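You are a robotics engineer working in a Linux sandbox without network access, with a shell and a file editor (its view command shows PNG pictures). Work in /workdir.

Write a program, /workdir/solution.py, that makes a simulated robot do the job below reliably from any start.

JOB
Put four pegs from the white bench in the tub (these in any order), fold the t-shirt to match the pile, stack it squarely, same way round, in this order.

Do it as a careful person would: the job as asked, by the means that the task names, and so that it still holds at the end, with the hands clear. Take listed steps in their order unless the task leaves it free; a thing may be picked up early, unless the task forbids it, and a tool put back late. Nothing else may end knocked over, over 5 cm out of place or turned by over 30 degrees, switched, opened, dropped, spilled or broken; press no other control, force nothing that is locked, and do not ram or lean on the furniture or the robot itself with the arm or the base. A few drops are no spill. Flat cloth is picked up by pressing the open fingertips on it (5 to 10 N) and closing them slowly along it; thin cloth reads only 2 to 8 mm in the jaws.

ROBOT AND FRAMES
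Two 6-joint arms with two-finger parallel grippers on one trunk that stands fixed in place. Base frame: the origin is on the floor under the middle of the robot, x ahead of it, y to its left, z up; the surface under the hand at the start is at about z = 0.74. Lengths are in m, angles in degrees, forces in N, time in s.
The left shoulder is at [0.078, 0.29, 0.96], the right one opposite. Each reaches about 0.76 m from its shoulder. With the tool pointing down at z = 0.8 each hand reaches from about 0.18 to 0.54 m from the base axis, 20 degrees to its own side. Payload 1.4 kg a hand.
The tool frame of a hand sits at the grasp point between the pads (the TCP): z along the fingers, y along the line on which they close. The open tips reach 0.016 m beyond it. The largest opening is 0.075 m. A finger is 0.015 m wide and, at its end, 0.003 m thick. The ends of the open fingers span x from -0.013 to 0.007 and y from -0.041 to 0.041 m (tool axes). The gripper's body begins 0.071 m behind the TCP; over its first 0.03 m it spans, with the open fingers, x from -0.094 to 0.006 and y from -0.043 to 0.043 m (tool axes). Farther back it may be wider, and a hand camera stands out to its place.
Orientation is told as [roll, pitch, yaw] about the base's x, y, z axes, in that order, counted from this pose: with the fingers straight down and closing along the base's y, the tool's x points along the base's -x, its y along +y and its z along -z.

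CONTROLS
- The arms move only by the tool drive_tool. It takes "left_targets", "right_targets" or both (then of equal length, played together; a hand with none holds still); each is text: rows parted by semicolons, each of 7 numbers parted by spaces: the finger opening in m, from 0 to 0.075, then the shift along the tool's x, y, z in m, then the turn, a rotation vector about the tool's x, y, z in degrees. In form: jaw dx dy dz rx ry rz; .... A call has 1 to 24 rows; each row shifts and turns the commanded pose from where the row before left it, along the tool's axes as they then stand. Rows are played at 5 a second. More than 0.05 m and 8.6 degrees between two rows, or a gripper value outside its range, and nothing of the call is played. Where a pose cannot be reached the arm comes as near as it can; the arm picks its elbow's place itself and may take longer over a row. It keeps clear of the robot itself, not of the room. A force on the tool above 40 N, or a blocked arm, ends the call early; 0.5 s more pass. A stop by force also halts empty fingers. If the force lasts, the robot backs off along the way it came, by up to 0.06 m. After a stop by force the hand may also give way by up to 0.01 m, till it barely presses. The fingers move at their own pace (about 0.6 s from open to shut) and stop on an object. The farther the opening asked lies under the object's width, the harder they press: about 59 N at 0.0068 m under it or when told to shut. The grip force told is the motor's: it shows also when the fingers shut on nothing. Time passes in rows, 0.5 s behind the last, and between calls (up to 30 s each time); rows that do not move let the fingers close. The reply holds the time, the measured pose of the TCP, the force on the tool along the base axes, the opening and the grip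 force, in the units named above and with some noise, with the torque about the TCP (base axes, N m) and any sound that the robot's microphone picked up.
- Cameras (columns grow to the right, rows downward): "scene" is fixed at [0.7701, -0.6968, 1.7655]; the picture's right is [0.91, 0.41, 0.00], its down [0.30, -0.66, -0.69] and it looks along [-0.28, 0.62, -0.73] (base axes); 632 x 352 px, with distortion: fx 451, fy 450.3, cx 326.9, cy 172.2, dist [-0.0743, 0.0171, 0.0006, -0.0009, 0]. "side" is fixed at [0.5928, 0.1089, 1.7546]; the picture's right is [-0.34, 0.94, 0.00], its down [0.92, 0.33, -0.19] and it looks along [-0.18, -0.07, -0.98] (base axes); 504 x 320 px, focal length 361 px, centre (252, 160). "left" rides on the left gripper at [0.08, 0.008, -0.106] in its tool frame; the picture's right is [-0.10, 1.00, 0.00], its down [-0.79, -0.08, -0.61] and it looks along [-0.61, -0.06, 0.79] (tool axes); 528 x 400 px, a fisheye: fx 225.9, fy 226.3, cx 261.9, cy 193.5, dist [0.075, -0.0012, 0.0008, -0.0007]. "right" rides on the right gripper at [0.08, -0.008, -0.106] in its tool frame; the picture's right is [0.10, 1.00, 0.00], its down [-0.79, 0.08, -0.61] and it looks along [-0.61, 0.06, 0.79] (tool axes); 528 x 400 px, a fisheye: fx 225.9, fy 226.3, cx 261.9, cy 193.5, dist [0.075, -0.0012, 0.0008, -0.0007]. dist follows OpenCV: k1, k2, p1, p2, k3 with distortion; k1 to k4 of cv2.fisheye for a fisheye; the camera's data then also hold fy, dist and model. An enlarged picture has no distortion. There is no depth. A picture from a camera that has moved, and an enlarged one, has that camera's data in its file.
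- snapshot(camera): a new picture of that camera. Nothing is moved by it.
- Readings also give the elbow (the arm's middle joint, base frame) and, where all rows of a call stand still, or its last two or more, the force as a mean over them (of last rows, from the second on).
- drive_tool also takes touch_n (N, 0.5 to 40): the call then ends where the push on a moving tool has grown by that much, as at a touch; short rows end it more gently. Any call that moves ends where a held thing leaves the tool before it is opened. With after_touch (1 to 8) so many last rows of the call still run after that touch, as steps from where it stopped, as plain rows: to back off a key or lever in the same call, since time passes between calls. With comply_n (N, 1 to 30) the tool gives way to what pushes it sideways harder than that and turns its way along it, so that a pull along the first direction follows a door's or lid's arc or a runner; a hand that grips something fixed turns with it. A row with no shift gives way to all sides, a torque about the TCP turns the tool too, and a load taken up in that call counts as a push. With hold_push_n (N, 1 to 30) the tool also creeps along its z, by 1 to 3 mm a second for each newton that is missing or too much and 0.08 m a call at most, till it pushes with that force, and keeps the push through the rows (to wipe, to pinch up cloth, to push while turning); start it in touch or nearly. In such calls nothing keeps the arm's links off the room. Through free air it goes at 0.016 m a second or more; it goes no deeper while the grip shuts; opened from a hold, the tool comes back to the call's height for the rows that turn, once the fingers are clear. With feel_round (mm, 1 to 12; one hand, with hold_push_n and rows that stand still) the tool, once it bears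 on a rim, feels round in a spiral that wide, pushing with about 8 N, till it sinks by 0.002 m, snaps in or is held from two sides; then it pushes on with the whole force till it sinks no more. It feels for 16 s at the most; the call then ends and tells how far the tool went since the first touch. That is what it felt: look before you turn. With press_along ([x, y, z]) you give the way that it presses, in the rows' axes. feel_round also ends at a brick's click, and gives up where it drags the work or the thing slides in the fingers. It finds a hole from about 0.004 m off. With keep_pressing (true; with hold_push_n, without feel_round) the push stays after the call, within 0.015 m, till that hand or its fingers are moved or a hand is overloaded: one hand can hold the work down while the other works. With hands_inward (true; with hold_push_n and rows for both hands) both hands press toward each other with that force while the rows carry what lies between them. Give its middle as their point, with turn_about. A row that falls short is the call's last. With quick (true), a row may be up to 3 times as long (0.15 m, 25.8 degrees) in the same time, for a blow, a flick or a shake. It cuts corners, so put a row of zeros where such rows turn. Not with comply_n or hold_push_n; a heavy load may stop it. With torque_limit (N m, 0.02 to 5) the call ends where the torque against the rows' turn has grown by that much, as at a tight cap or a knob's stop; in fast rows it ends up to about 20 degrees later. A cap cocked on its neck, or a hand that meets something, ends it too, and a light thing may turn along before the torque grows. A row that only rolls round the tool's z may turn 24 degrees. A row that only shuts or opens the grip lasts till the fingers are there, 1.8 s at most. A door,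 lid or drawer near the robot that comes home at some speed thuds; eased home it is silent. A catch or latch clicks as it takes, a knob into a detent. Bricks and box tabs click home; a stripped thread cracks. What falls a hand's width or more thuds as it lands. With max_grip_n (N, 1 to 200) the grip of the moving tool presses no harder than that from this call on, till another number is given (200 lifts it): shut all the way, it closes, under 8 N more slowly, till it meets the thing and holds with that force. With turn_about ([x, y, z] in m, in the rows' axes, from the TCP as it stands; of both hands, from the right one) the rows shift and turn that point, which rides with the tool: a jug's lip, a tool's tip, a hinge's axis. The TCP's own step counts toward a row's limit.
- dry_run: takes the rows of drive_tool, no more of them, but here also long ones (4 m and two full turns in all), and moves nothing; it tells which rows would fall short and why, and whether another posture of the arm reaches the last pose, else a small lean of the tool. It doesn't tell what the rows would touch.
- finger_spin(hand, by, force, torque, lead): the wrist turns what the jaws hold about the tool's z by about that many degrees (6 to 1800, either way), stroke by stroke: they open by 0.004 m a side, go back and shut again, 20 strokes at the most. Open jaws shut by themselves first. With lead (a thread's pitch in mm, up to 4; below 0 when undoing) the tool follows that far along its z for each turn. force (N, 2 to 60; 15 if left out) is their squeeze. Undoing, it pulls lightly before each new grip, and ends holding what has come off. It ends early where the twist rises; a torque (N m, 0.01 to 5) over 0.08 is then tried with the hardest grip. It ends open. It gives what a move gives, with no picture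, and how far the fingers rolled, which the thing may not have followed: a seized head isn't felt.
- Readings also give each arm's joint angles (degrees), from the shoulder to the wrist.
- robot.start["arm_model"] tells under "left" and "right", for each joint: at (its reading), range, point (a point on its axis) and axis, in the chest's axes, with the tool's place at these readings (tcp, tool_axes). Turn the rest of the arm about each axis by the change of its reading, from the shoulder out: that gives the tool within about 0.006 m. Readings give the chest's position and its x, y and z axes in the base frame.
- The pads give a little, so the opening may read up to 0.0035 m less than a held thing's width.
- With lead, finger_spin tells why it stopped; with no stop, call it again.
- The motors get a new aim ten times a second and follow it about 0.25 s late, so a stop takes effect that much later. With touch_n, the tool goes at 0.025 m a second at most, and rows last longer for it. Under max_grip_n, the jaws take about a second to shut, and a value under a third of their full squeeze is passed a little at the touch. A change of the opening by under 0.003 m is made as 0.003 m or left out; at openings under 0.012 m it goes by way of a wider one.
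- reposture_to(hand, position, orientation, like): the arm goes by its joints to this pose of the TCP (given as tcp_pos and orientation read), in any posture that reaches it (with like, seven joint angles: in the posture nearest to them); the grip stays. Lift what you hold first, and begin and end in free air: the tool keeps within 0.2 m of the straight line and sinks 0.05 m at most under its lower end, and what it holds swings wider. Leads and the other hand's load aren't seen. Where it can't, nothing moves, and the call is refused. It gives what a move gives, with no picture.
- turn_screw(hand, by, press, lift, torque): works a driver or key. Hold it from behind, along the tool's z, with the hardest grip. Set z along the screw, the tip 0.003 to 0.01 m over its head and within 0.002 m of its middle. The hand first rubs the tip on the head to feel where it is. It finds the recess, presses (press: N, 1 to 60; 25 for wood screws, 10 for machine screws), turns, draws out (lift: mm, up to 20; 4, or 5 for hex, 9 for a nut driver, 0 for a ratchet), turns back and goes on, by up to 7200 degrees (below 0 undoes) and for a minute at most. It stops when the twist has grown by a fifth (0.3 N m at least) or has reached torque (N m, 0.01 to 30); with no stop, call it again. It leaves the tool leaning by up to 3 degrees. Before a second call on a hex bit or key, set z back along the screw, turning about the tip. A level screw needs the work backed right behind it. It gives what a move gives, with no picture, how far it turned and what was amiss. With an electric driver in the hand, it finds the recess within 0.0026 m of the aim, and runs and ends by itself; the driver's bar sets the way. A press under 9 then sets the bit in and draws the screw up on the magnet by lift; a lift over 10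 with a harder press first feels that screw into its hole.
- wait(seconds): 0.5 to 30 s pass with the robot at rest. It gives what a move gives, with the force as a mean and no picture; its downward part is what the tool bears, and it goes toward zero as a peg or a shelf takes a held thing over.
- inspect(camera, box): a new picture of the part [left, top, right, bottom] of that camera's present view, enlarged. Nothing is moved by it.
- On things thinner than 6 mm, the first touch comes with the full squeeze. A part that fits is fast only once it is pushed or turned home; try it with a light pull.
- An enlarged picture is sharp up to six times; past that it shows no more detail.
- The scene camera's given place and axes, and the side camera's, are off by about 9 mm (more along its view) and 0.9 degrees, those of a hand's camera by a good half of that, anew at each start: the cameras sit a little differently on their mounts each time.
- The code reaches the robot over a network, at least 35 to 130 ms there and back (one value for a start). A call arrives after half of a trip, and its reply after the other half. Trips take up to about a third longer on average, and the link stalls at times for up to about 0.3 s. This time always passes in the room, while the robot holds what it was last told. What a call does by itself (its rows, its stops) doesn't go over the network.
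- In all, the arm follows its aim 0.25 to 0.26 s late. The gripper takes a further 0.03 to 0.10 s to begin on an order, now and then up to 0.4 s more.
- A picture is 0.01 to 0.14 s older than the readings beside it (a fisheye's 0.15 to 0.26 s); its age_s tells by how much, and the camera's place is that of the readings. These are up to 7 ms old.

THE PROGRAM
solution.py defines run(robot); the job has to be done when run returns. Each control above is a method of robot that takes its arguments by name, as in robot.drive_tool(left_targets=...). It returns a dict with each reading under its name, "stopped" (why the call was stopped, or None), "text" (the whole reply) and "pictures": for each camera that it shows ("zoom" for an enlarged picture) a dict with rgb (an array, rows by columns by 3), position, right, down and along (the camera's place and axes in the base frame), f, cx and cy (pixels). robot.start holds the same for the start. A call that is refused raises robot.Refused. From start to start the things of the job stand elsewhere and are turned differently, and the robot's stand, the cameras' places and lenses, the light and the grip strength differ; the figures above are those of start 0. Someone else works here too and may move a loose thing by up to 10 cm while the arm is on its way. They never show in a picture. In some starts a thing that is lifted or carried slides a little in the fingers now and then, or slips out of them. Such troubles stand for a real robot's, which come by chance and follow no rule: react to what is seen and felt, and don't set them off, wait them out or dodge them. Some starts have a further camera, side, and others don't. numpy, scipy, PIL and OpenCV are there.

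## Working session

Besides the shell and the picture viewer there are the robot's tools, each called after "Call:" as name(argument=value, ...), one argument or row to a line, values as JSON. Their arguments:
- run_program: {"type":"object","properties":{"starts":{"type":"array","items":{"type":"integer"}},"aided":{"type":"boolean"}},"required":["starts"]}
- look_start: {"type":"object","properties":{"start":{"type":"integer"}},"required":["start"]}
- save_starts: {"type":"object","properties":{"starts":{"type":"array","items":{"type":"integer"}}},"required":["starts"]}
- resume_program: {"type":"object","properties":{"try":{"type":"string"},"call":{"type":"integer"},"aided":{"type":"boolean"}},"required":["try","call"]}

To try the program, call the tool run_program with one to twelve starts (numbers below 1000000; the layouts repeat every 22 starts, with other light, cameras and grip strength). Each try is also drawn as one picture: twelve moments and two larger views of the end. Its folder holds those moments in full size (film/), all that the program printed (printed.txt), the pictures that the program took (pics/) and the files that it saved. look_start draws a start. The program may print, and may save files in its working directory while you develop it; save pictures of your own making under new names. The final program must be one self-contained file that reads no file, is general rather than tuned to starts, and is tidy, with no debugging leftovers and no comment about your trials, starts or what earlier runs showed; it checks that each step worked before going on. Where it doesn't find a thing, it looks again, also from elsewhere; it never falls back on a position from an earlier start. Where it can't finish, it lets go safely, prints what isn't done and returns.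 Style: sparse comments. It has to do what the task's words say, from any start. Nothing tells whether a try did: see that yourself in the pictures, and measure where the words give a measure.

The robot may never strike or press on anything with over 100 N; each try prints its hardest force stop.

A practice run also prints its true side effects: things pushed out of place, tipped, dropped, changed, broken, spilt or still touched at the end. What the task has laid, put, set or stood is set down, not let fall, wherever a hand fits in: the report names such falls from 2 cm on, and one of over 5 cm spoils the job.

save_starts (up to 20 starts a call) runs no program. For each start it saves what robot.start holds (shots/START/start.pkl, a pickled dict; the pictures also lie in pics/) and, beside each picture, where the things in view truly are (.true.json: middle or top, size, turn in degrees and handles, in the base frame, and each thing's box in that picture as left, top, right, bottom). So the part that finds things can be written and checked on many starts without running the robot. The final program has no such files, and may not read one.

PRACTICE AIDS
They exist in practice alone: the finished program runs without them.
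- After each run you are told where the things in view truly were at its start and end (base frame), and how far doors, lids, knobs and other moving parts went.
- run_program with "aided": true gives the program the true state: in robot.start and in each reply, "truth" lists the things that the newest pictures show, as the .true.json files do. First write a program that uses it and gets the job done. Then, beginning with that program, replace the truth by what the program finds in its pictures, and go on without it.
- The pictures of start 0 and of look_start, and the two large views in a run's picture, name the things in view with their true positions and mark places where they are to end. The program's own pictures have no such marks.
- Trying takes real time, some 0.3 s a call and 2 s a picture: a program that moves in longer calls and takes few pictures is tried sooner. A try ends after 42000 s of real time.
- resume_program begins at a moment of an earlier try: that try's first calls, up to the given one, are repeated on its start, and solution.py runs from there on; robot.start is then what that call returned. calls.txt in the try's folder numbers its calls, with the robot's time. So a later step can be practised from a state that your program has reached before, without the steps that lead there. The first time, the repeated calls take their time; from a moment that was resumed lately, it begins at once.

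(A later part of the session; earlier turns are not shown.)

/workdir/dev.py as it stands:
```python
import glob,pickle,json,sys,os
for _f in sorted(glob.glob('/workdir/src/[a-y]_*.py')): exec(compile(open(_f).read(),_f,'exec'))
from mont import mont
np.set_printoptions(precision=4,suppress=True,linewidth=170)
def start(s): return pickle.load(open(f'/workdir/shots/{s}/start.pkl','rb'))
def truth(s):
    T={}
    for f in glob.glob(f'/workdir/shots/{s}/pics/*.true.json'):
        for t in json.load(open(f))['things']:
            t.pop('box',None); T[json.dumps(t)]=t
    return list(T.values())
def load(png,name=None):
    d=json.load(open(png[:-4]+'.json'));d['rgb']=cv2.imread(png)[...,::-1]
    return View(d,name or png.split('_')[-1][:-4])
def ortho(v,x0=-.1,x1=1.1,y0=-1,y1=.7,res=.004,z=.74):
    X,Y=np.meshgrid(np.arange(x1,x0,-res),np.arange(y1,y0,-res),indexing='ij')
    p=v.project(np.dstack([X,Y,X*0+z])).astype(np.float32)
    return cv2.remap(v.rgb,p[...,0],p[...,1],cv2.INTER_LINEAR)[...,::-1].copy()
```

```bash
cd /workdir; cat src/i_shirt.py
```

```text
# ---------------------------------------------------------------- spreading and folding

HANG = np.array([0.47, 1.23])
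WIDEST = 0.54
WIPE = 0.03
HEM_SWIVEL = -8.0
# Where a side fold is held: so far along the hem from its corner, and along the shoulder from the neck.
CREASE_GRIPS = np.array([0.057, 0.068])


class Shirt:
    """Takes the shirt from loose, through one side and both sides folded in, to a packet."""

    def __init__(self, bench):
        self.bench, self.body = bench, bench.body
        self.stage, self.held = "loose", None
        self.grips, self.prints = CREASE_GRIPS, [0]
        self.misses = self.creases = 0
        self.dice = np.random.default_rng(0)

    def work(self):
        """One step, chosen by how the shirt lies after the last one."""
        shape, stage = Shape(self.bench.grid, self.bench.shirt), self.stage
        self.stage = "loose"
        self.prints.append(self.print_area())
        try:
            if stage == "one side" and (found := self.one_side_in(shape)):
                self.fold_far_side(shape, *found)
            elif stage == "strip" and (found := self.strip(shape)):
                self.fold_in_half(shape, found)
            else:
                self.spread(shape)
            self.misses = 0
        except Miss:
            self.misses = (self.misses + 1) % 5
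            self.stage = stage if self.misses < 3 else "loose"
            self.prints.pop()
            raise

    def lane(self, creased):
        """The y on which the shirt is laid out, between the pile and the tub."""
        return np.clip(self.bench.pile.world(corners_of(PILE_HALF))[:, 1].max() + 0.3, V.get("lane", -0.04) * creased, 0.05)

    def print_area(self):
        grid = Grid((0.2, -0.4), (0.85, 0.4), 0.005)
        white, ochre = (footprint(self.bench.sights, colour, grid, [BENCH + 0.008]) for colour in ("white", "ochre"))
        inner = self.bench.grid.sample(morph(self.bench.shirt, cv2.MORPH_ERODE, 5), grid.xy) > 0.5
        return ((white + ochre > 0.5) & inner).sum() * grid.step ** 2

    def just_held(self, pair):
        return self.held is not None and norm(pair[:, None] - self.held).min(1).max() < 0.075

    def inset(self):
        """How far inside the edge the cloth is pinched; deeper after each miss."""
        return INSET + 0.008 * min(self.misses, 2)

    def choices(self, shape):
        """Kinds of hold with the pinches for the left and the right hand, the most telling first."""
        inset, hems = self.inset(), list(shape.hems())
        for side in shape.sides():
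            if side.sense < 0 and not self.just_held(side.hem[:1]) and self.creases < 6 and self.misses < 3:
                pair = [point_on(line, grip) for line, grip in zip(side[1:], self.grips)]
                yield "crease", [Pinch(a - inset * unit(a - b), heading(a - b)) for a, b in (pair, pair[::-1])]
            ends = np.array([side.hem[0], shape.corner_near(point_on(side.hem, 2 * HEM[1]))])
            hems += [ends] * bool(0.25 < norm(ends[0] - ends[1]) < 0.38)
        pairs = [pair for pair in hems if not self.just_held(pair) and self.misses < 3]
        if not pairs and self.held is not None and 0.26 < norm(self.held[0] - self.held[1]) < 0.38 and shape.shoulders_away():
            corner, reachable = shape.corner_near(self.held[1]), norm(shape.points - self.body.arm["right"].base) < 0.675
            shoulder = min(shape.points[reachable], key=lambda point: norm(Frame(corner, HEM_SWIVEL).local(point) - [0.44, 0.07]))
            yield "side", [shape.pinch(corner, inset), shape.pinch(shoulder, inset)]
        doubt = 0.03 * (1 + self.misses)
        edges = sorted(shape.edges(), key=lambda edge: 0.25 * self.just_held(edge[1]) - self.dice.normal(edge[0], doubt))
        for kind, pair in [("hem", pair) for pair in pairs] + [("any", pair) for _, pair in edges[:12]]:
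            for order in sorted((1, -1), key=lambda order: abs(swivel(pair[::order]))):
                yield kind, [shape.pinch(corner, inset) for corner in pair[::order]]

    def spread(self, shape):
        """Takes the shirt at two places, lets it hang from them and lays it out.

        Held on the line of a side fold, that side hangs down double and lands folded over the shirt."""
        for kind, pinches in self.choices(shape):
            points, outward = (np.array(column) for column in zip(*pinches))
            if abs(swivel(points)) > 125 or not self.bench.is_free(np.vstack([points, points + INSET * way(outward)])):
                continue
            span = min(norm(points[0] - points[1]) + 0.004, WIDEST)
            place = np.array([HANG[0], self.lane(kind == "crease")])
            height, taut = (1.17, max(span, 0.415)) if kind == "crease" else (HANG[1], span)
            course = [at(points, BENCH + 0.1), abreast((points.mean(0) + place) / 2, 1.02, span, swivel(points) / 2),
                      abreast(place, height, taut)]
            hold = Hold(self.body, pinches, course, jaw=PINCH_JAW + self.inset() - INSET)
            log("choice", kind, points.tolist(), hold.plan and hold.plan.cost)  #DEV
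            if hold.plan:
                draw(points, kind, self.bench)  #DEV
                hold.pinch([TWO_LAYERS if kind == "crease" and self.misses < 2 else ONE_LAYER, ONE_LAYER])
                self.held, self.creases = None, (self.creases + 1) * (kind == "crease")
                hold.lift().take(hold.plan, 0, speed=0.25).take(hold.plan, 1, 2, speed=0.4).play()
                span = self.stretch(hold, place, height, taut)
                held("hang")  #DEV
                self.stage = "one side" if kind == "crease" else "loose"
                return self.lay_out(hold, span, place[1], kind == "crease")
        return self.fetch(shape)

    def fetch(self, shape):
        """Brings a shirt that both hands cannot reach at once to the middle of the bench."""
        for hand in sorted(HANDS, key=lambda h: norm(shape.cells.mean(0) - self.body.arm[h].base)):
            goal = np.array([0.45, -0.1 * SIGN[hand]])
            for point in sorted(shape.points[::5], key=lambda point: norm(point - goal) + self.dice.normal(0, 0.02)):
                pinch = shape.pinch(point, self.inset())
                course = leaving([at([pinch.point], BENCH + 0.2), at([goal], BENCH + 0.15), at([goal], BENCH + 0.03)])
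                if self.bench.is_free([point]) and (hold := Hold(self.body, [pinch], course, [hand], jaw=0.06)).plan:
                    draw([pinch.point, goal], "fetch", self.bench)  #DEV
                    hold.pinch()
                    self.held = None
                    return hold.release(hold.lift().take(hold.plan, 0, -3, speed=0.3), hold.plan)
        raise Failure("the shirt is out of reach")

    def stretch(self, hold, place, height, span):
        """Parts the hands until they lag behind, which shows that the cloth is taut; tells that span."""
        while True:
            reached = norm(np.subtract(*hold.tips()))
            log("stretch", span, reached)  #DEV
            if span - reached > 0.016 or span >= WIDEST or not hold.gripping():
                return reached - V.get("ease", 0.3) * max(span - reached, 0)
            span += np.interp(span - reached, [0.004, 0.012], [0.06, 0.03])
            Move(self.body).take(hold.onward([abreast(place, height, span)]), 0).play()

    def lay_out(self, hold, span, lane, creased):
        """Lets the shirt hang still at arm's length, and lays it down while drawing back."""
        height, slope, turned = 1.15, (0.25, 0.18), 0
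        if span < 0.42 and not creased:
            height, slope, turned = (1.22, (0.11, 0.035), HEM_SWIVEL) if span < 0.36 else (1.26, (0.09, 0.04), 0)
        farthest = outstretched(self.body, abreast([0, lane], 0, span, turned)[:, 1], height)
        frame = Frame((0, lane), turned)
        frame = Frame((frame.local(farthest)[:, 0].min() / frame.axes[0, 0], lane), turned)
        end = max(self.bench.near(lane + np.array([-0.23, 0.23])).max() + 0.04, V.get("near", 0.325) if creased else 0.305) - span / 2 * frame.axes[0, 1]
        end = (end - frame.origin[0]) / frame.axes[0, 0]
        course = [abreast(frame.world([x, 0]), z, span, turned)
                  for x, z in ((0, height), (-slope[0], height - slope[1]), (end + 0.06, BENCH + 0.07), (end, BENCH + 0.02))]
        plan = hold.onward(leaving(course, V.get("wipe", WIPE) * creased * unit(course[-1] - course[-1][::-1])[:, :2]))
        self.held = course[-1][:, :2]
        move = Move(self.body).take(plan, 0, speed=0.45).pause(V.get("pause", 3))
        hold.release(move.take(plan, 1, 2, speed=V.get("speed", 0.4)).take(plan, 3, speed=0.2), plan)

    def one_side_in(self, shape):
        """The shirt's frame and the line of its near crease, if it lies face down with one side neatly in."""
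        match = matches(shape.outline, ONE_SIDE_IN, 4)[0]
        local, (along, across) = match.frame.local(shape.points), ONE_SIDE_IN.points.T
        edge = local[(local[:, 1] > 0.05) & (abs(local[:, 0] - 0.01) < 0.19)]
        parts = (along < -0.18) & (abs(across) < 0.11), along > 0.22, (along > 0) & (across < -0.16)
        log("one side", match.score, match.frame.origin, match.frame.yaw, [match.found[part].mean() for part in parts], self.prints[-2:])  #DEV
        if abs(match.frame.yaw - 90) > 30 or len(edge) < 20 or min(match.found[part].mean() for part in parts) < 0.6 - 0.25 * V.get("lax", 0):
            return None
        line = np.polyfit(*edge.T, 1)
        off = np.polyval(line, CREASE_ENDS) - PILE_HALF[1]
        self.grips = np.clip(self.grips + np.clip(off, -0.015, 0.015) * [0.4, -0.4], CREASE_GRIPS - 0.015, CREASE_GRIPS + 0.015)
        log("crease", off, abs(np.polyval(line, edge[:, 0]) - edge[:, 1]).max())  #DEV
        face_down = self.prints[-1] < min(0.0006, self.prints[-2] / 2)
        return (match.frame, line) if face_down and abs(off).max() < 0.02 + 0.015 * V.get("lax", 0) else None

    def fold_far_side(self, shape, frame, line):
        pinches = [shape.pinch(shape.corner_near(frame.world(place * MIRROR)), self.inset()) for place in (HEM, SLEEVE)]
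        grips = frame.local([pinch.point for pinch in pinches])
        crease = (np.polyval(line, grips[:, 0]) - 3 * PILE_HALF[1]) / 2
        ends = np.c_[grips[:, 0], 2 * crease - grips[:, 1] - V.get("allow", [0.01, 0.04])]
        first, last = at(frame.world(grips), BENCH + 0.005), at(frame.world(ends), BENCH + np.array([0.022, 0.028]))
        draw(frame.world(ONE_SIDE_IN.points))  #DEV
        self.fold("strip", pinches, arc(first, last, 0.35 * norm(last - first)), jaw=PINCH_JAW + self.inset() - INSET)

    def fold(self, stage, pinches, course, **manner):
        draw([pinch.point for pinch in pinches], "fold", self.bench)  #DEV
        course = np.array(leaving(course, V.get("wipe", WIPE) * unit((course[-1] - course[0])[:, :2])))
        hold = easiest(Hold(self.body, pinches[::order], course[:, ::order], **manner)
                       for order in (1, -1) if abs(swivel(course[0, ::order])) < 125)
        hold.pinch()
        self.stage = stage
        hold.release(hold.lift().take(hold.plan, 0, -3, speed=0.24), hold.plan)

    def strip(self, shape):
        box = squared(shape, 90)
        log("strip", box.frame.origin, box.frame.yaw, box.half, box.excess, box.fill)  #DEV
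        return box if (abs(box.half - [0.222, PILE_HALF[1]]) < [0.03, 0.028]).all() and box.excess < 0.04 else None

    def fold_in_half(self, shape, strip):
        """Lays the shoulders over onto the hem."""
        frame, inset = strip.frame, self.inset() + V.get("deeper", 0.008)
        along, across = frame.local(shape.cells).T
        sides = np.percentile(across[abs(along + strip.half[0] - 0.05) < 0.015], [99, 1]) + [-0.02, 0.02]
        points = np.array([shape.edge_on(Frame(frame.world([0, side]), frame.yaw + 180)) for side in sides]) + inset * frame.axes[0]
        ends = np.c_[V.get("half", 0.03) - frame.local(points)[:, 0], 1.06 * sides - 0.06 * sides.mean()]
        draw(frame.world(corners_of(strip.half)))  #DEV
        self.fold("packet", [Pinch(point, frame.yaw + 180 + splay) for point, splay in zip(points, V.get("splay", 0) * np.array([-1, 1]))],
                  arc(at(points, BENCH + 0.005), at(frame.world(ends), BENCH + 0.032), [0.125, 0.125]),
                  firm=SQUARE, jaw=PINCH_JAW + inset - INSET)

    def packet(self):
        """The folded shirt's rectangle, if it is as neat and as large as those of the pile."""
        box = squared(Shape(self.bench.grid, self.bench.shirt), 90)
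        log("packet", box.frame.origin, box.frame.yaw, box.half, box.excess, box.fill)  #DEV
        return box if abs(box.half - PILE_HALF).max() < 0.02 and box.excess < 0.025 else None
```

```bash
cd /workdir; cat src/g_shape.py src/h_hold.py src/j_stack.py exp/e8.py exp/e10.py exp/devlib.py
```

```text
# ---------------------------------------------------------------- the shirt's shape

# Places on the flat shirt: toward the hem and to the side, from its middle.
SLEEVE = np.array([-0.114, 0.269])
HEM = np.array([0.23, 0.177])
SIDE = np.array([HEM, (-0.033, 0.175), (-0.022, 0.211), SLEEVE, (-0.189, 0.151), (-0.23, 0.055), (-0.21, 0.015)])
FOLDED_SIDE = np.array([(HEM[0], PILE_HALF[1]), (-0.208, PILE_HALF[1]), *SIDE[-2:]])
MIRROR = np.array([1, -1])
FLAT = outline_of(np.vstack([SIDE, SIDE[::-1] * MIRROR]))
ONE_SIDE_IN = outline_of(np.vstack([FOLDED_SIDE, SIDE[::-1] * MIRROR]))
# Means and spreads: the bends at hem corner, armpit, sleeve tip and neck, two bows and four distances.
SIDE_TRAITS = np.array([[80, -65, 80, 38, 0.005, 0.015, 0.46, 0.12, 0.237, 0.237],
                        [10, 22, 8, 16, 0.009, 0.008, 0.04, 0.02, 0.013, 0.014]])
INSET = 0.024
CREASE_ENDS = np.array([0.23, -0.203])

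Pinch = namedtuple("Pinch", "point outward")
Box = namedtuple("Box", "frame half excess fill")
# Which way round the outline it runs, the hem from its corner on, and the shoulder from the neck to the sleeve's tip.
Side = namedtuple("Side", "sense hem shoulder")


def bow(line):
    """How far a line strays from straight."""
    return abs(Frame(line[0], heading(line[-1] - line[0])).local(line)[:, 1]).max()


def point_on(line, distance):
    return np.array([np.interp(distance, 0.01 * np.arange(len(line)), column) for column in line.T])


class Shape:
    """The cloth as seen from above."""

    def __init__(self, grid, mask):
        self.cells, self.area = grid.xy[mask], mask.sum() * grid.step ** 2
        self.outline = grid.outline(mask)
        self.points = self.outline.points
        bend = ndimage.gaussian_filter1d(self.bend(3), 0.7, mode="wrap")
        self.corners = np.flatnonzero((bend == ndimage.maximum_filter1d(bend, 7, mode="wrap")) & (bend > 24))

    def bend(self, reach):
        """How sharply the outline turns at each point, over so many centimetres either way."""
        points = self.points
        return wrap(heading(np.roll(points, -reach, 0) - points) - heading(points - np.roll(points, reach, 0)))

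    def pinch(self, corner, inset):
        outward = heading(corner - self.cells[norm(self.cells - corner) < 0.06].mean(0))
        return Pinch(corner - inset * way(outward), outward)

    def edge_on(self, frame):
        """Where the cloth ends, straight ahead of a frame."""
        along, across = frame.local(self.cells).T
        return frame.world([along[abs(across) < 0.006].max(initial=0), 0])

    def corner_near(self, place):
        corners = self.points[self.corners]
        return corners[np.argmin(norm(corners - place))]

    def edges(self):
        """Pairs of corners, each with how promising it is: far apart, sharp, and with the cloth to one side."""
        bend = self.bend(5)
        for i, j in itertools.combinations(self.corners, 2):
            pair = self.points[[i, j]]
            split = (Frame(pair[0], heading(pair[1] - pair[0])).local(self.cells[::9])[:, 1] > 0).mean()
            crossing = min(split, 1 - split) * np.clip((self.area - 0.04) / 0.03, 0, 1)
            yield min(norm(pair[0] - pair[1]), 0.38) + np.minimum(bend[[i, j]], 95).sum() / 500 - 0.6 * crossing, pair

    def sides(self):
        """Wherever the outline runs from a hem corner by a side seam, a sleeve and a shoulder to the neck."""
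        bends, count = np.array([self.bend(3), self.bend(6)]), len(self.points)
        for corner, sense in itertools.product(self.corners if count > 110 else (), (-1, 1)):
            order = (corner + sense * np.arange(count)) % count
            run, (sharp, wide) = self.points[order], bends[:, order]
            armpit = 17 + wide[17:32].argmin()
            tip = armpit + 6 + wide[armpit + 6:armpit + 19].argmax()
            steps = tip + np.arange(19, 28)
            neck = steps[np.argmax(sharp[steps] - sharp[steps + 4] / 2 - 4 * abs(steps - tip - 24))]
            traits = [*wide[[0, armpit, tip]], sharp[neck], bow(run[1:armpit - 3]), bow(run[tip:neck]),
                      *norm(run[[0, armpit, tip, armpit]] - run[[neck, tip, neck, neck]])]
            if norm((traits - SIDE_TRAITS[0]) / SIDE_TRAITS[1]) < 3.7:
                yield Side(sense, np.roll(run[::-1], 1, 0)[:40], run[neck:tip - 1:-1])

    def hems(self):
        """Straight edges as long as the hem, with straight sides leaving square from both ends."""
        bend, count = self.bend(9), len(self.points)
        for i, j in itertools.permutations(self.corners, 2):
            run = self.points[(i + np.arange(-11, (j - i) % count + 12)) % count]
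            flaws = [(norm(run[11] - run[-12]) - 0.345) / 0.04, bow(run[11:-11]) / 0.025, *(bend[[i, j]] - 87) / 22,
                     bow(run[:11]) / 0.015, bow(run[-11:]) / 0.015]
            if np.abs(flaws).max() < 1:
                yield self.points[[i, j]]

    def shoulders_away(self):
        """Whether the cloth is as long as the shirt, and as broad at its far end as the shoulders."""
        x, y = self.cells.T
        return self.area > 0.105 and np.ptp(x) > 0.35 and np.ptp(y[abs(x.max() - 0.06 - x) < 0.006]) > 0.205


def squared(shape, yaw):
    """The rectangle that the cloth's four sides mostly keep to, headed about this way."""
    best = None
    for trial in yaw + np.arange(-40, 40.1, 1):
        local = Frame((0, 0), trial).local(shape.points)
        sides = np.round((heading(shape.outline.normals) - trial) / 90).astype(int) % 4
        depth = (local * way(90 * sides)).sum(1)
        lines = np.array([np.median(np.r_[depth[sides == k], (local @ way(90 * k)).max()]) for k in range(4)])
        misfit = np.minimum(abs(depth - lines[sides]), 0.02).mean()
        if best is None or misfit < best[0]:
            best = misfit, Frame(Frame((0, 0), trial).world((lines[:2] - lines[2:]) / 2), trial), (lines[:2] + lines[2:]) / 2
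    _, frame, half = best
    inside = (abs(frame.local(shape.cells)) < half).all(1).mean()
    return Box(frame, half, (abs(frame.local(shape.points)) - half).max(), shape.area * inside / (4 * half.prod()))
# ---------------------------------------------------------------- holding cloth

ARM_LENGTH = 0.732
PINCH_JAW = 0.042
PINCH_DEPTH = 0.002
PINCH_PRESS = 5.0
ONE_LAYER = 0.001
TWO_LAYERS = 0.002


class Miss(Failure):
    """A step failed before it had changed anything."""


def swivel(places):
    """How far the line between two hands is turned from straight across."""
    return wrap(heading(places[0] - places[1]) - 90) if len(places) > 1 else 0.0


def abreast(xy, z, span, turned=0.0):
    """Places for the two hands on either side of a point."""
    return at(np.asarray(xy) + np.outer([0.5, -0.5], span * way(90 + turned)), np.asarray(z, float))


def outstretched(body, y, z):
    """The farthest places ahead at which the two hands can hold cloth."""
    bases, (offset, height) = np.array([body.arm[h].base for h in HANDS]), body.arm["left"].shoulder
    radius = offset + np.sqrt(ARM_LENGTH ** 2 - (z - height) ** 2)
    return at(np.c_[bases[:, 0] + np.sqrt(radius ** 2 - (y - bases[:, 1]) ** 2), y], z)


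def arc(first, last, height, count=6):
    """A course over a bow of this height."""
    angles = np.linspace(0, np.pi, count + 1)[1:]
    return [first + (last - first) * (1 - np.cos(a)) / 2 + np.outer(height, UP) * np.sin(a) for a in angles]


def leaving(course, wipe=0.0):
    """Adds the way off the cloth; a level stroke first wipes the pinched edge flat."""
    step = at(wipe, 0.004) if np.any(wipe) else UP * 0.05
    return [*course, course[-1] + step, course[-1] + step + UP * 0.08]


class Hold:
    """A pinch on the cloth by one hand or both. Each step of a course has a place for each hand's fingertips."""

    def __init__(self, body, pinches, course, hands=HANDS, turns=0.0, firm=LEVEL, guide=LOOSE, floor=BENCH, jaw=PINCH_JAW):
        points, outward = (np.array(column, float) for column in zip(*pinches))
        self.body, self.hands, self.jaw, self.twist, self.plan = body, hands, jaw, outward - 90 - swivel(points), None
        ahead = [(places, turned, guide, SUPPLE) for places, turned in zip(course, np.broadcast_to(turns, len(course)))]
        for first, flips in ((-1, (0, 180)), (0, (0,))):
            closing = way(self.twist + 90 + swivel(points))
            spots = points + closing * jaw / 2 * np.clip(1.5 * (closing * way(outward)).sum(1, keepdims=True), -1, 1)
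            steps = [(at(spots, floor + 0.11), 0, LOOSE, SUPPLE), (at(spots, floor + 0.026), 0, LOOSE, STIFF),
                     (at(spots, floor - PINCH_DEPTH), 0, firm, RIGID), (at(points, floor - PINCH_DEPTH), 0, LOOSE, RIGID)]
            plan = self.through(steps + ahead[first:], jaw, flips)
            if not plan:
                return
            self.twist = np.array([yaw_of(plan.poses[h][2]) for h in hands]) - swivel(points)
        self.approach, self.plan = (Plan(plan.cost, {h: plan.poses[h][part] for h in hands}) for part in np.s_[:4, 4:])

    def through(self, steps, jaw, flips=(0,)):
        return self.body.plan({h: [Station(places[i], self.twist[i] + swivel(places) + turned, firm, tie)
                                   for places, turned, firm, tie in steps] for i, h in enumerate(self.hands)}, jaw, flips)

    def onward(self, course):
        """A plan for a further course, from where the hands are."""
        present = np.array([yaw_of(self.body.row[h]) for h in self.hands]) - swivel(self.tips())
        self.twist = present + np.clip(wrap(self.twist - present), -25, 25)
        plan = self.through([(places, 0, LOOSE, SUPPLE) for places in course], 0.03)
        if not plan:
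            raise Failure("the hands cannot carry the cloth there")
        return plan

    def tips(self):
        return np.array([self.body.tip(h) for h in self.hands])

    def gripping(self, least=ONE_LAYER):
        return (np.array([self.body.width(h) for h in self.hands]) > least).all()

    def pinch(self, least=ONE_LAYER):
        """Presses the inner finger on the cloth, and sweeps the edge up against it with the outer one."""
        body, plan = self.body, self.approach
        move = Move(body).begin(plan, self.jaw).take(plan, 1, speed=0.25).take(plan, 2, speed=0.07)
        done = move.pause(1).press(self.hands, V.get("press", PINCH_PRESS) + body.urge, 2).take(plan, 3, speed=0.028, jaw=0).attempt()
        log("pinched", self.tips().tolist(), [body.width(h) for h in self.hands], [body.force(h)[2] for h in self.hands])  #DEV
        held("pinch")  #DEV
        if not self.gripping():
            body.urge = min(body.urge + 1.5, 4.5)
        if not (done and self.gripping(least)):
            raise Miss("the fingers did not get hold of the cloth")

    def lift(self):
        return Move(self.body).press(self.hands, 0)

    def release(self, move, plan):
        """Ends a movement by opening the fingers and leaving by the last two stations of its plan."""
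        move.pause(1).grip(self.hands, 0.028, 2).pause(1).take(plan, -2, speed=0.14).take(plan, -1, speed=0.3).park().play()


def easiest(holds):
    holds = [hold for hold in holds if hold.plan]
    log("easiest", [hold.plan.cost for hold in holds])  #DEV
    if not holds:
        raise Failure("the hands cannot reach the cloth there")
    return min(holds, key=lambda hold: hold.plan.cost)
# ---------------------------------------------------------------- stacking

TOWING = (0.1, 0.008, 0.008)


def towpath(packet, pile, grip, goal):
    """Places for the gripped spot, and how far the packet has turned at each; it follows like a trailer."""
    drawbar = norm(grip) + (PILE_HALF @ PILE_HALF) / 3 / norm(grip)
    headings = way(np.array([packet.yaw, pile.yaw]) + heading(grip) + [0, V.get("over", 0)])
    first, last = np.array([packet.world(grip), pile.world(goal)]) - drawbar * headings
    handles = norm(last - first) * np.array(V.get("handles", (0.25, 0.2)))
    knots = np.array([first, first + handles[0] * headings[0], last - handles[1] * headings[1], last])
    share = np.linspace(0, 1, 200)[:, None]
    axle = sum(weight * share ** k * (1 - share) ** (3 - k) * knots[k] for k, weight in enumerate((1, 3, 3, 1)))
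    ahead = unit(np.gradient(axle, axis=0))
    track = axle + drawbar * ahead
    done = np.r_[0, np.cumsum(norm(np.diff(track, axis=0)))]
    marks = np.searchsorted(done, np.linspace(0, done[-1] - 1e-6, 15))
    return track[marks], wrap(heading(ahead[marks]) - heading(ahead[0]))


class Stack:
    """Tows the packet by a corner of its fold up onto the pile; it never hangs, so it stays folded."""

    def __init__(self, bench):
        self.bench, self.body = bench, bench.body

    def load(self, packet):
        bench, frame, inset = self.bench, packet.frame, V.get("inset", 0.035)
        shape = Shape(bench.grid, bench.shirt)
        pinch = shape.pinch(shape.corner_near(frame.world(-packet.half)), inset)
        grip = frame.local(pinch.point)
        bench.sights.append(bench.look_closer("right", bench.pile.origin))
        bench.find_pile()
        pile, up = bench.pile, V.get("up", 0.025)
        track, turns = towpath(frame, pile, grip, grip)
        log("pile", pile.origin, pile.yaw, bench.pile_fit, grip, pile.local(track).tolist(), turns)  #DEV
        heights = np.interp(distance_to(track, pile, PILE_HALF), [0.05, 0.12], [PILE_TOP + up, BENCH + 0.018])
        heights[-1] = PILE_TOP + 0.015
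        course = leaving(at(track, heights)[:, None], V.get("swipe", 0.015) * way(pinch.outward + turns[-1]))
        hold = Hold(self.body, [pinch], course, ["right"], np.r_[turns, turns[-1], turns[-1]], LEVEL, TOWING, jaw=PINCH_JAW + inset - INSET)
        log("tow", hold.plan and (hold.plan.cost, [p[1][:, 2] for p in hold.plan.poses["right"][::4]]))  #DEV
        draw(frame.world(corners_of(packet.half))); draw(np.array(course)[:, 0], "tow", bench)  #DEV
        hold.pinch(TWO_LAYERS)
        bench.pile_covered = True
        speed = V.get("tow", 0.18)
        hold.lift().take(hold.plan, 0, 8, speed=speed).play(); held("carry")  #DEV
        Move(self.body).take(hold.plan, 9, 10, speed=speed).play(); held("carry")  #DEV
        Move(self.body).take(hold.plan, 11, 12, speed=speed).play(); held("carry")  #DEV
        Move(self.body).take(hold.plan, 13, -3, speed=speed).play(); held("carry")  #DEV
        hold.release(Move(self.body), hold.plan)
def run(robot):
    robot=Spy(robot); b=Body(robot); B=Bench(b); P=Pegs(B); S=Shirt(B); K=Stack(B); _S['eyes']=B.eyes
    V.update(variant(robot)); log('variant',V)
    if 'BOT' in globals() and not BOT.pegs: B.survey();B.find_edge()
    else: B.get_bearings()
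    pickle.dump((_S['model'],B.eyes.errors,[b.arm[h].bias for h in HANDS],B.edge.origin,B.edge.yaw,B.pile.origin,B.pile.yaw),open('state.pkl','wb'))
    for k in range(9):
        try:
            if B.find_pegs(): P.store_one()
            elif P.tub_in_the_way(): P.mind_heap();P.set_tub_aside()
            else: break
        except Failure as e:
            log('FAIL',e); b.let_go()
        B.survey()
    tows=0
    for k in range(V.get('steps',STEPS)):
        if time.time()-_T0>LIMIT-1500*(S.stage=='loose') or not B.tub or P.tub_in_the_way() or B.pile_covered or tows>4: break
        V['lax']=k>=11 or time.time()-_T0>4200
        try:
            if S.stage=='packet':
                tows+=1;S.packet();shape=Shape(B.grid,B.shirt);K.load(squared(shape,50 if K.turned else 90))
            else: S.work()
        except Failure as e:
            log('FAIL',e); b.let_go()
        except Exception:
            log('FAIL',traceback.format_exc()); b.let_go(); break
        B.survey()
    if B.pile_covered:
        for d in ([0,0],[-.08,.1],[.03,-.1]):
            with contextlib.suppress(Failure): B.sights.append(B.look_closer('right',B.pile.world(d)))
    draw(B.pile.world(corners_of(PILE_HALF)),'end',B);b.park()
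    if B.pile_covered and not P.tub_is_home():
        try: P.return_tub()
        except Failure as e: log('FAIL',e); b.let_go()
        B.survey()
    log('END',k,S.stage,B.pile_covered,BOT.score() if 'BOT' in globals() else '')
V={};STEPS=26;LIMIT=6600
def variant(robot):
    if 'BOT' in globals(): return getattr(BOT,'V',{})
    L=[1,2,4,5,9,11,12,14,15,17,20,21];s=which(robot);k=L.index(s) if s in L else 1
    return dict(pre=[0,HANDS,HANDS][k%3],inset=[.03,.04][k%2],up=[.022,.022,.045,.045][k%4],end=.015,splay=25*(k in(1,3,6,8)))
def run(robot):
    robot=Spy(robot); b=Body(robot); B=Bench(b); S=Shirt(B); K=Stack(B); _S['eyes']=B.eyes; log('variant',V)
    if 'BOT' in globals():
        X=np.load('/workdir/tmp/pk_1_.npy').astype(float);X[:,0]+=.4-(X[:,0].max()+X[:,0].min())/2;BOT.c.place(X);B.pile=Frame(BOT.pile.origin,BOT.pile.yaw);B.survey();B.find_edge()
    else:
        errors,bias,eo,ey,po,py=STATE;B.eyes.cameras=['side','scene','left','right'];B.eyes.errors={k:np.array(v) for k,v in errors.items()};B.edge=Frame(eo,ey);B.pile=Frame(po,py)
        for h,x in zip(HANDS,bias): b.arm[h].bias=np.array(x);b.stand(h,b.model[h].forward(PARK))
        B.sights=B.eyes.overview();B.find_things()
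    try: K.load(squared(Shape(B.grid,B.shirt),90))
    except Failure as e: log('FAIL',e); b.let_go()
    B.survey();B.sights.append(B.look_closer('right',B.pile.origin))
    draw(B.pile.world(corners_of(PILE_HALF)),'end',B);log('END',BOT.score() if 'BOT' in globals() else '')
import time, traceback, pickle
np.set_printoptions(precision=3,suppress=True,linewidth=200)
_T0=time.time(); _S={'t':0,'n':0,'truth':None,'lines':[]}
def _f(x):
    if isinstance(x,(float,np.floating)): return round(float(x),4)
    if isinstance(x,(list,tuple)): return [_f(y) for y in x]
    return x
def log(*a):
    with open('log.txt','a') as f: print('[%d %.0fs %.0f]'%(_S['n'],_S['t'],time.time()-_T0),*map(_f,a),file=f)
class Spy:
    def __init__(s,r):
        s.r=r; s.start=dict(r.start); s.Refused=r.Refused; _S['truth']=r.start.get('truth'); _S['robot']=s
        _S['model']=s.start.get('arm_model')
    def __getattr__(s,k):
        def f(**kw):
            _S['n']+=1
            o=getattr(s.r,k)(**kw)
            _S['t']=o.get('time_s',_S['t'])
            if 'truth' in o and any(t['name']=='teal t-shirt' for t in o['truth']): _S['truth']=o['truth']
            for l in o['text'].split('\n'):
                if k in('drive_tool','wait','reposture_to') and not l.startswith(('left_','right_','chest','time_s')) and l and 'allow a turn' not in l and 'stops so far' not in l: log('  >',l[:400])
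            return o
        return f
_REC=[]
def keep(name,now):
    if len(_REC)<20 and 'BOT' not in globals():
        _REC.append((name,{k:v for k,v in now.items() if k not in('pictures','truth')},now['pictures'][name]))
        if len(_REC)==20: pickle.dump((dict(_REC[0][1],arm_model=_S['model']),_REC),open('rec.pkl','wb'))
def shirt():
    t=[t for t in _S['truth'] or [] if t['name']=='teal t-shirt']; return t[0] if t else None
def _dump(label,sights,**more):
    V=[dict({k:v for k,v in s.__dict__.items() if k not in('masks','colour')},clear=np.packbits(s.masks['clear']>0)) for s in sights]
    with open('steps.pkl','ab') as f: pickle.dump(dict(label=label,n=_S['n'],t=_S['t'],sights=V,lines=_S['lines'],truth=shirt(),**more),f)
    _S['lines']=[]
def draw(points,label=None,bench=None):
    _S['lines'].append(np.array(points))
    if label:
        _dump(label,bench.sights,pile=bench.pile and(bench.pile.origin,bench.pile.yaw),outline=None if bench.shirt is None else bench.grid.outline(bench.shirt).points)
        t=shirt()
        if t: log('truth',{k:v for k,v in t.items() if k not in('name','centre','corners','box')})
def held(tag):
    if 'BOT' in globals(): log(tag,[BOT.held(h) for h in HANDS])
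    if tag!='pinch': _dump(tag,[_S['eyes'].look(c) for c in (['scene'] if tag=='hang' else ['scene','right','left','side'])])
```

```bash
cd /workdir; cat show.py mkres.py rv.py build.sh; ls runs | tail -20
```

```text
# usage: show.py dir... [res=] [cols=] [only=labels] [cam=]
exec(open('/workdir/dev.py').read())
def log(*a): pass
def steps(d):
    out=[]
    with open(d+'/steps.pkl','rb') as f:
        while True:
            try: s=pickle.load(f)
            except Exception: return out
            S=[]
            for v in s['sights']:
                o=Sight.__new__(Sight);o.__dict__.update(v);h,w=o.rgb.shape[:2];o.masks={'clear':np.unpackbits(v['clear'])[:h*w].reshape(h,w).astype(np.float32)}
                patch=o.project(at(Grid((0.3,-0.65),(0.8,0.4),0.02).xy,BENCH));patch=o.rgb[tuple(patch[o.inside(patch)].astype(int).T[::-1])];patch=patch if len(patch)>20 else o.rgb[::8,::8].reshape(-1,3)
                o.white=np.median(patch[patch.min(1)>=np.percentile(patch.min(1),80)],0);o.colour=np.moveaxis(o.rgb/np.float32(np.maximum(o.white,1)),-1,0);S.append(o)
            s['sights']=S;out.append(s)
def top(s,box=(.17,.85,-.36,.38),res=.004,z=.75,cam=None,lines=True):
    X,Y=np.meshgrid(np.arange(box[1],box[0],-res),np.arange(box[3],box[2],-res),indexing='ij');im=np.zeros(X.shape+(3,),np.uint8)
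    for v in s['sights'][::-1]:
        if cam and v.name!=cam: continue
        p=v.project(np.dstack([X,Y,X*0+z])).astype(np.float32);m=cv2.remap(v.masks['clear'],p,None,1)>(.5 if not cam else -1)
        im[m]=np.clip(cv2.remap(v.rgb,p,None,cv2.INTER_CUBIC)[m]/v.white*235,0,255)[:,::-1]
    px=lambda p:np.int32((np.array([box[1],box[3]])-np.array(p)[:,:2])[:,::-1]/res)
    if lines:
        for l in s['lines']: cv2.polylines(im,[px(l)],len(l)==4 or len(l)>30,(0,255,255) if len(l)==2 else(0,0,255))
        if s.get('pile'): cv2.polylines(im,[px(Frame(*s['pile']).world(corners_of(PILE_HALF)))],True,(255,0,0))
    return im
if __name__=='__main__':
    K=dict(res=.004,cols=10,only=None,cam=None,box=(.17,.85,-.36,.38),z=.75,lines=True);K.update({a.split('=')[0]:eval(a.split('=')[1]) for a in sys.argv[1:] if '=' in a});ims=[];L=[]
    for d in [a for a in sys.argv[1:] if '=' not in a]:
        for s in steps(d):
            if 'pile' not in s or K['only'] and s['label'] not in K['only']: continue
            b=K['box']
            if s['label']=='push' or s['label']=='end' and s['outline'] is None: b=(b[0],b[1],s['pile'][0][1]-(b[3]-b[2])/2,s['pile'][0][1]+(b[3]-b[2])/2)
            ims.append(top(s,b,K['res'],K['z'],K['cam'],K['lines']));L.append(d.rstrip('/').split('/')[-1].split('start')[-1]+' '+s['label'])
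    mont(ims,K['cols'],'/workdir/v/a.png',L)
# mkres.py <run dir> "<V dict>" [main]
import sys,pickle,os,numpy as np
m,e,b,eo,ey,po,py=pickle.load(open('runs/%s/state.pkl'%sys.argv[1],'rb'))
open('exp/res.py','w').write('STATE=%r\nV=%s\n'%(({(k[0],bool(k[1])):v.tolist() for k,v in e.items()},np.array(b).tolist(),eo.tolist(),ey,po.tolist(),py),sys.argv[2]))
os.system('./build.sh exp/devlib.py %s exp/res.py'%(sys.argv[3:] or['exp/e10.py'])[0])
# rv.py <run dir>: held pictures + end views
exec(open('/workdir/show.py').read().split("if __name__")[0])
A=steps(sys.argv[1]);rows=[]
def crop(v,c,r=.19,n=300):
    p=v.project(np.array(c));k=int(r*v.focal[0]/norm(v.pos-c));im=np.pad(v.rgb,((400,400),(400,400),(0,0)));p=np.clip(p,-100,700).astype(int)+400;k=min(k,200)
    return cv2.resize(im[p[1]-k:p[1]+k,p[0]-k:p[0]+k,::-1],(n,n),interpolation=cv2.INTER_CUBIC)
for s in A:
    if 'pile' in s: continue
    S={v.name:v for v in s['sights']};r=S['right'];c=r.pos+r.axes[:,2]*.14;c[2]=max(c[2]-.08,.77)
    rows.append(np.vstack([crop(S['scene'],c),crop(S['side'],c),crop(S['left'],c),cv2.resize(r.rgb[:,64:464,::-1],(300,300))]))
s=A[-1];c=s['pile'][0];box=(c[0]-.18,c[0]+.18,c[1]-.18,c[1]+.18);s['lines']=[]
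V=s['sights'];rows.append(np.vstack([top(dict(s,sights=[v]),box,.0012,.79,v.name)[:300,:300] for v in (V[0],V[1],V[-1])]+[crop(V[1],at(c,.78))]))
cv2.imwrite('/workdir/v/a.png',np.hstack(rows))
#!/bin/bash
# usage: build.sh main.py
cd /workdir; : > solution.py
for f in src/[a-y]_*.py "$@"; do cat $f >> solution.py; printf '\n\n' >> solution.py; done
python3 -m py_compile solution.py; date
017_start21
017_start4
017_start5
017_start9
018_start14
019_start12
020_start1
020_start11
020_start12
020_start14
020_start15
020_start17
020_start2
020_start20
020_start21
020_start4
020_start5
020_start9
021_start5
022_start5
```

```bash
cd /workdir; export OPENBLAS_NUM_THREADS=1; python3 show.py runs/020_start2 runs/020_start4 runs/020_start11 cols=9 res=.0036; for s in 2 4 11; do echo == $s; grep -E "choice|FAIL|one side|crease \[|pinched|strip" runs/020_start$s/log.txt | grep -v "None$" | sed -E 's/\[\[.*\]\] //' | cut -c1-150; done
```

```text
== 2
[92 123s 424] choice any 3.1947
[93 130s 528] pinched [0.0034, 0.0] [8.1, 4.7]
[93 130s 528] FAIL the fingers did not get hold of the cloth
[100 139s 779] choice any 2.0058
[101 144s 934] pinched [0.0043, 0.0025] [7.6, 7.6]
[114 164s 1720] choice hem 1.7263
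[115 170s 1807] pinched [0.0034, 0.0034] [8.5, 6.4]
[124 186s 2199] choice any 2.1728
[125 191s 2309] pinched [0.0034, 0.0034] [10.4, 6.7]
[135 204s 2596] choice crease 0.9642
[136 210s 2671] pinched [0.0031, 0.004] [8.6, 5.8]
[145 221s 2908] one side 0.6409 [ 0.405 -0.026] 90.2343 [0.8462, 0.4333, 0.0] [0.0069, 0.0]
[145 221s 2908] choice crease 0.9816
[146 226s 2969] pinched [0.0028, 0.0037] [8.4, 6.4]
[156 238s 3221] one side 0.8272 [ 0.39  -0.024] 83.4233 [0.6923, 0.4333, 0.4583] [0.0, 0.0]
[156 238s 3221] choice any 2.5217
[157 244s 3301] pinched [0.0034, 0.0047] [13.0, 6.8]
[167 256s 3658] choice any 2.6343
[168 262s 3751] pinched [0.0037, 0.0037] [11.6, 7.2]
[178 274s 4080] choice any 2.6254
[179 279s 4141] pinched [0.0034, 0.0065] [14.7, 8.3]
[188 300s 4931] choice any 2.6942
[189 305s 5028] pinched [0.0015, 0.0047] [7.4, 8.7]
== 4
[114 153s 540] choice any 2.9764
[115 160s 689] pinched [0.0036, 0.0] [8.3, 4.8]
[115 160s 689] FAIL the fingers did not get hold of the cloth
[122 167s 929] choice any 2.9542
[123 173s 1120] pinched [0.0043, 0.0067] [9.6, 7.8]
[133 185s 1701] choice any 2.6648
[134 191s 1806] pinched [0.0046, 0.0036] [14.7, 6.3]
[144 204s 2152] choice any 1.9569
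[145 209s 2247] pinched [0.0042, 0.0029] [12.9, 8.2]
[155 222s 2518] choice side 3.9571
[156 228s 2603] pinched [0.0028, 0.0032] [13.5, 6.2]
[166 241s 2845] choice crease 1.0565
[167 247s 2902] pinched [0.0034, 0.0041] [10.7, 5.6]
[176 262s 3224] one side 0.8996 [ 0.395 -0.061] 87.6411 [1.0, 0.8, 0.0] [0.0102, 0.0]
[176 262s 3224] choice crease 1.0124
[177 267s 3296] pinched [0.0031, 0.0034] [10.2, 7.0]
[186 278s 3585] one side 0.8833 [ 0.404 -0.045] 90.0952 [0.6154, 0.7667, 0.0] [0.0, 0.0068]
[186 278s 3586] choice crease 1.0132
[187 284s 3704] pinched [0.0038, 0.0031] [9.2, 7.3]
[196 294s 3972] one side 1.0404 [ 0.424 -0.063] 83.6971 [1.0, 1.0, 1.0] [0.0068, 0.0]
[196 294s 3972] crease [ 0.046 -0.005] 0.0021
[196 294s 3972] choice crease 1.0436
[197 300s 4039] pinched [0.0041, 0.0029] [9.5, 7.0]
[206 311s 4309] one side 0.9414 [ 0.401 -0.042] 89.8867 [0.5769, 0.9, 0.7083] [0.0, 0.0057]
[206 311s 4309] crease [-0.003  0.004] 0.0019
[206 311s 4309] choice crease 1.0121
[207 317s 4447] pinched [0.0039, 0.0029] [10.0, 6.7]
[216 328s 4874] one side 1.0869 [ 0.391 -0.052] 95.2819 [1.0, 0.8667, 1.0] [0.0057, 0.0]
[216 328s 4874] crease [-0.039  0.002] 0.0027
[216 328s 4874] choice crease 1.0136
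[217 333s 4956] pinched [0.0029, 0.0031] [8.1, 6.5]
[226 344s 5222] one side 1.1534 [ 0.401 -0.052] 89.8207 [0.7308, 1.0, 1.0] [0.0, 0.0057]
[226 344s 5222] crease [-0.006  0.002] 0.002
[226 344s 5222] choice hem 3.1129
[228 352s 5319] pinched [0.0029, 0.0036] [9.7, 10.1]
== 11
[103 143s 490] choice any 1.9882
[105 151s 635] pinched [0.0039, 0.0] [8.5, 7.5]
[105 151s 635] FAIL the fingers did not get hold of the cloth
[112 160s 865] choice any 1.8683
[114 168s 1031] pinched [0.0037, 0.0046] [8.4, 10.3]
[124 191s 1850] choice any 2.5326
[126 198s 1928] pinched [0.0035, 0.0028] [6.6, 9.3]
[137 213s 2295] choice any 1.4224
[138 219s 2405] pinched [0.0041, 0.0046] [8.4, 12.1]
[148 232s 2783] choice any 2.7203
[149 238s 2845] pinched [0.0037, 0.0025] [11.1, 7.7]
[160 262s 3293] choice hem 3.2706
[161 267s 3378] pinched [0.0041, 0.0041] [11.8, 8.5]
[171 281s 3777] choice any 2.0463
[172 287s 3883] pinched [0.0039, 0.0037] [8.1, 8.0]
[184 301s 4222] choice any 2.047
[185 307s 4324] pinched [0.0021, 0.0039] [7.8, 12.4]
[195 319s 4830] choice hem 2.16
[196 325s 4911] pinched [0.0035, 0.003] [6.6, 8.3]
```

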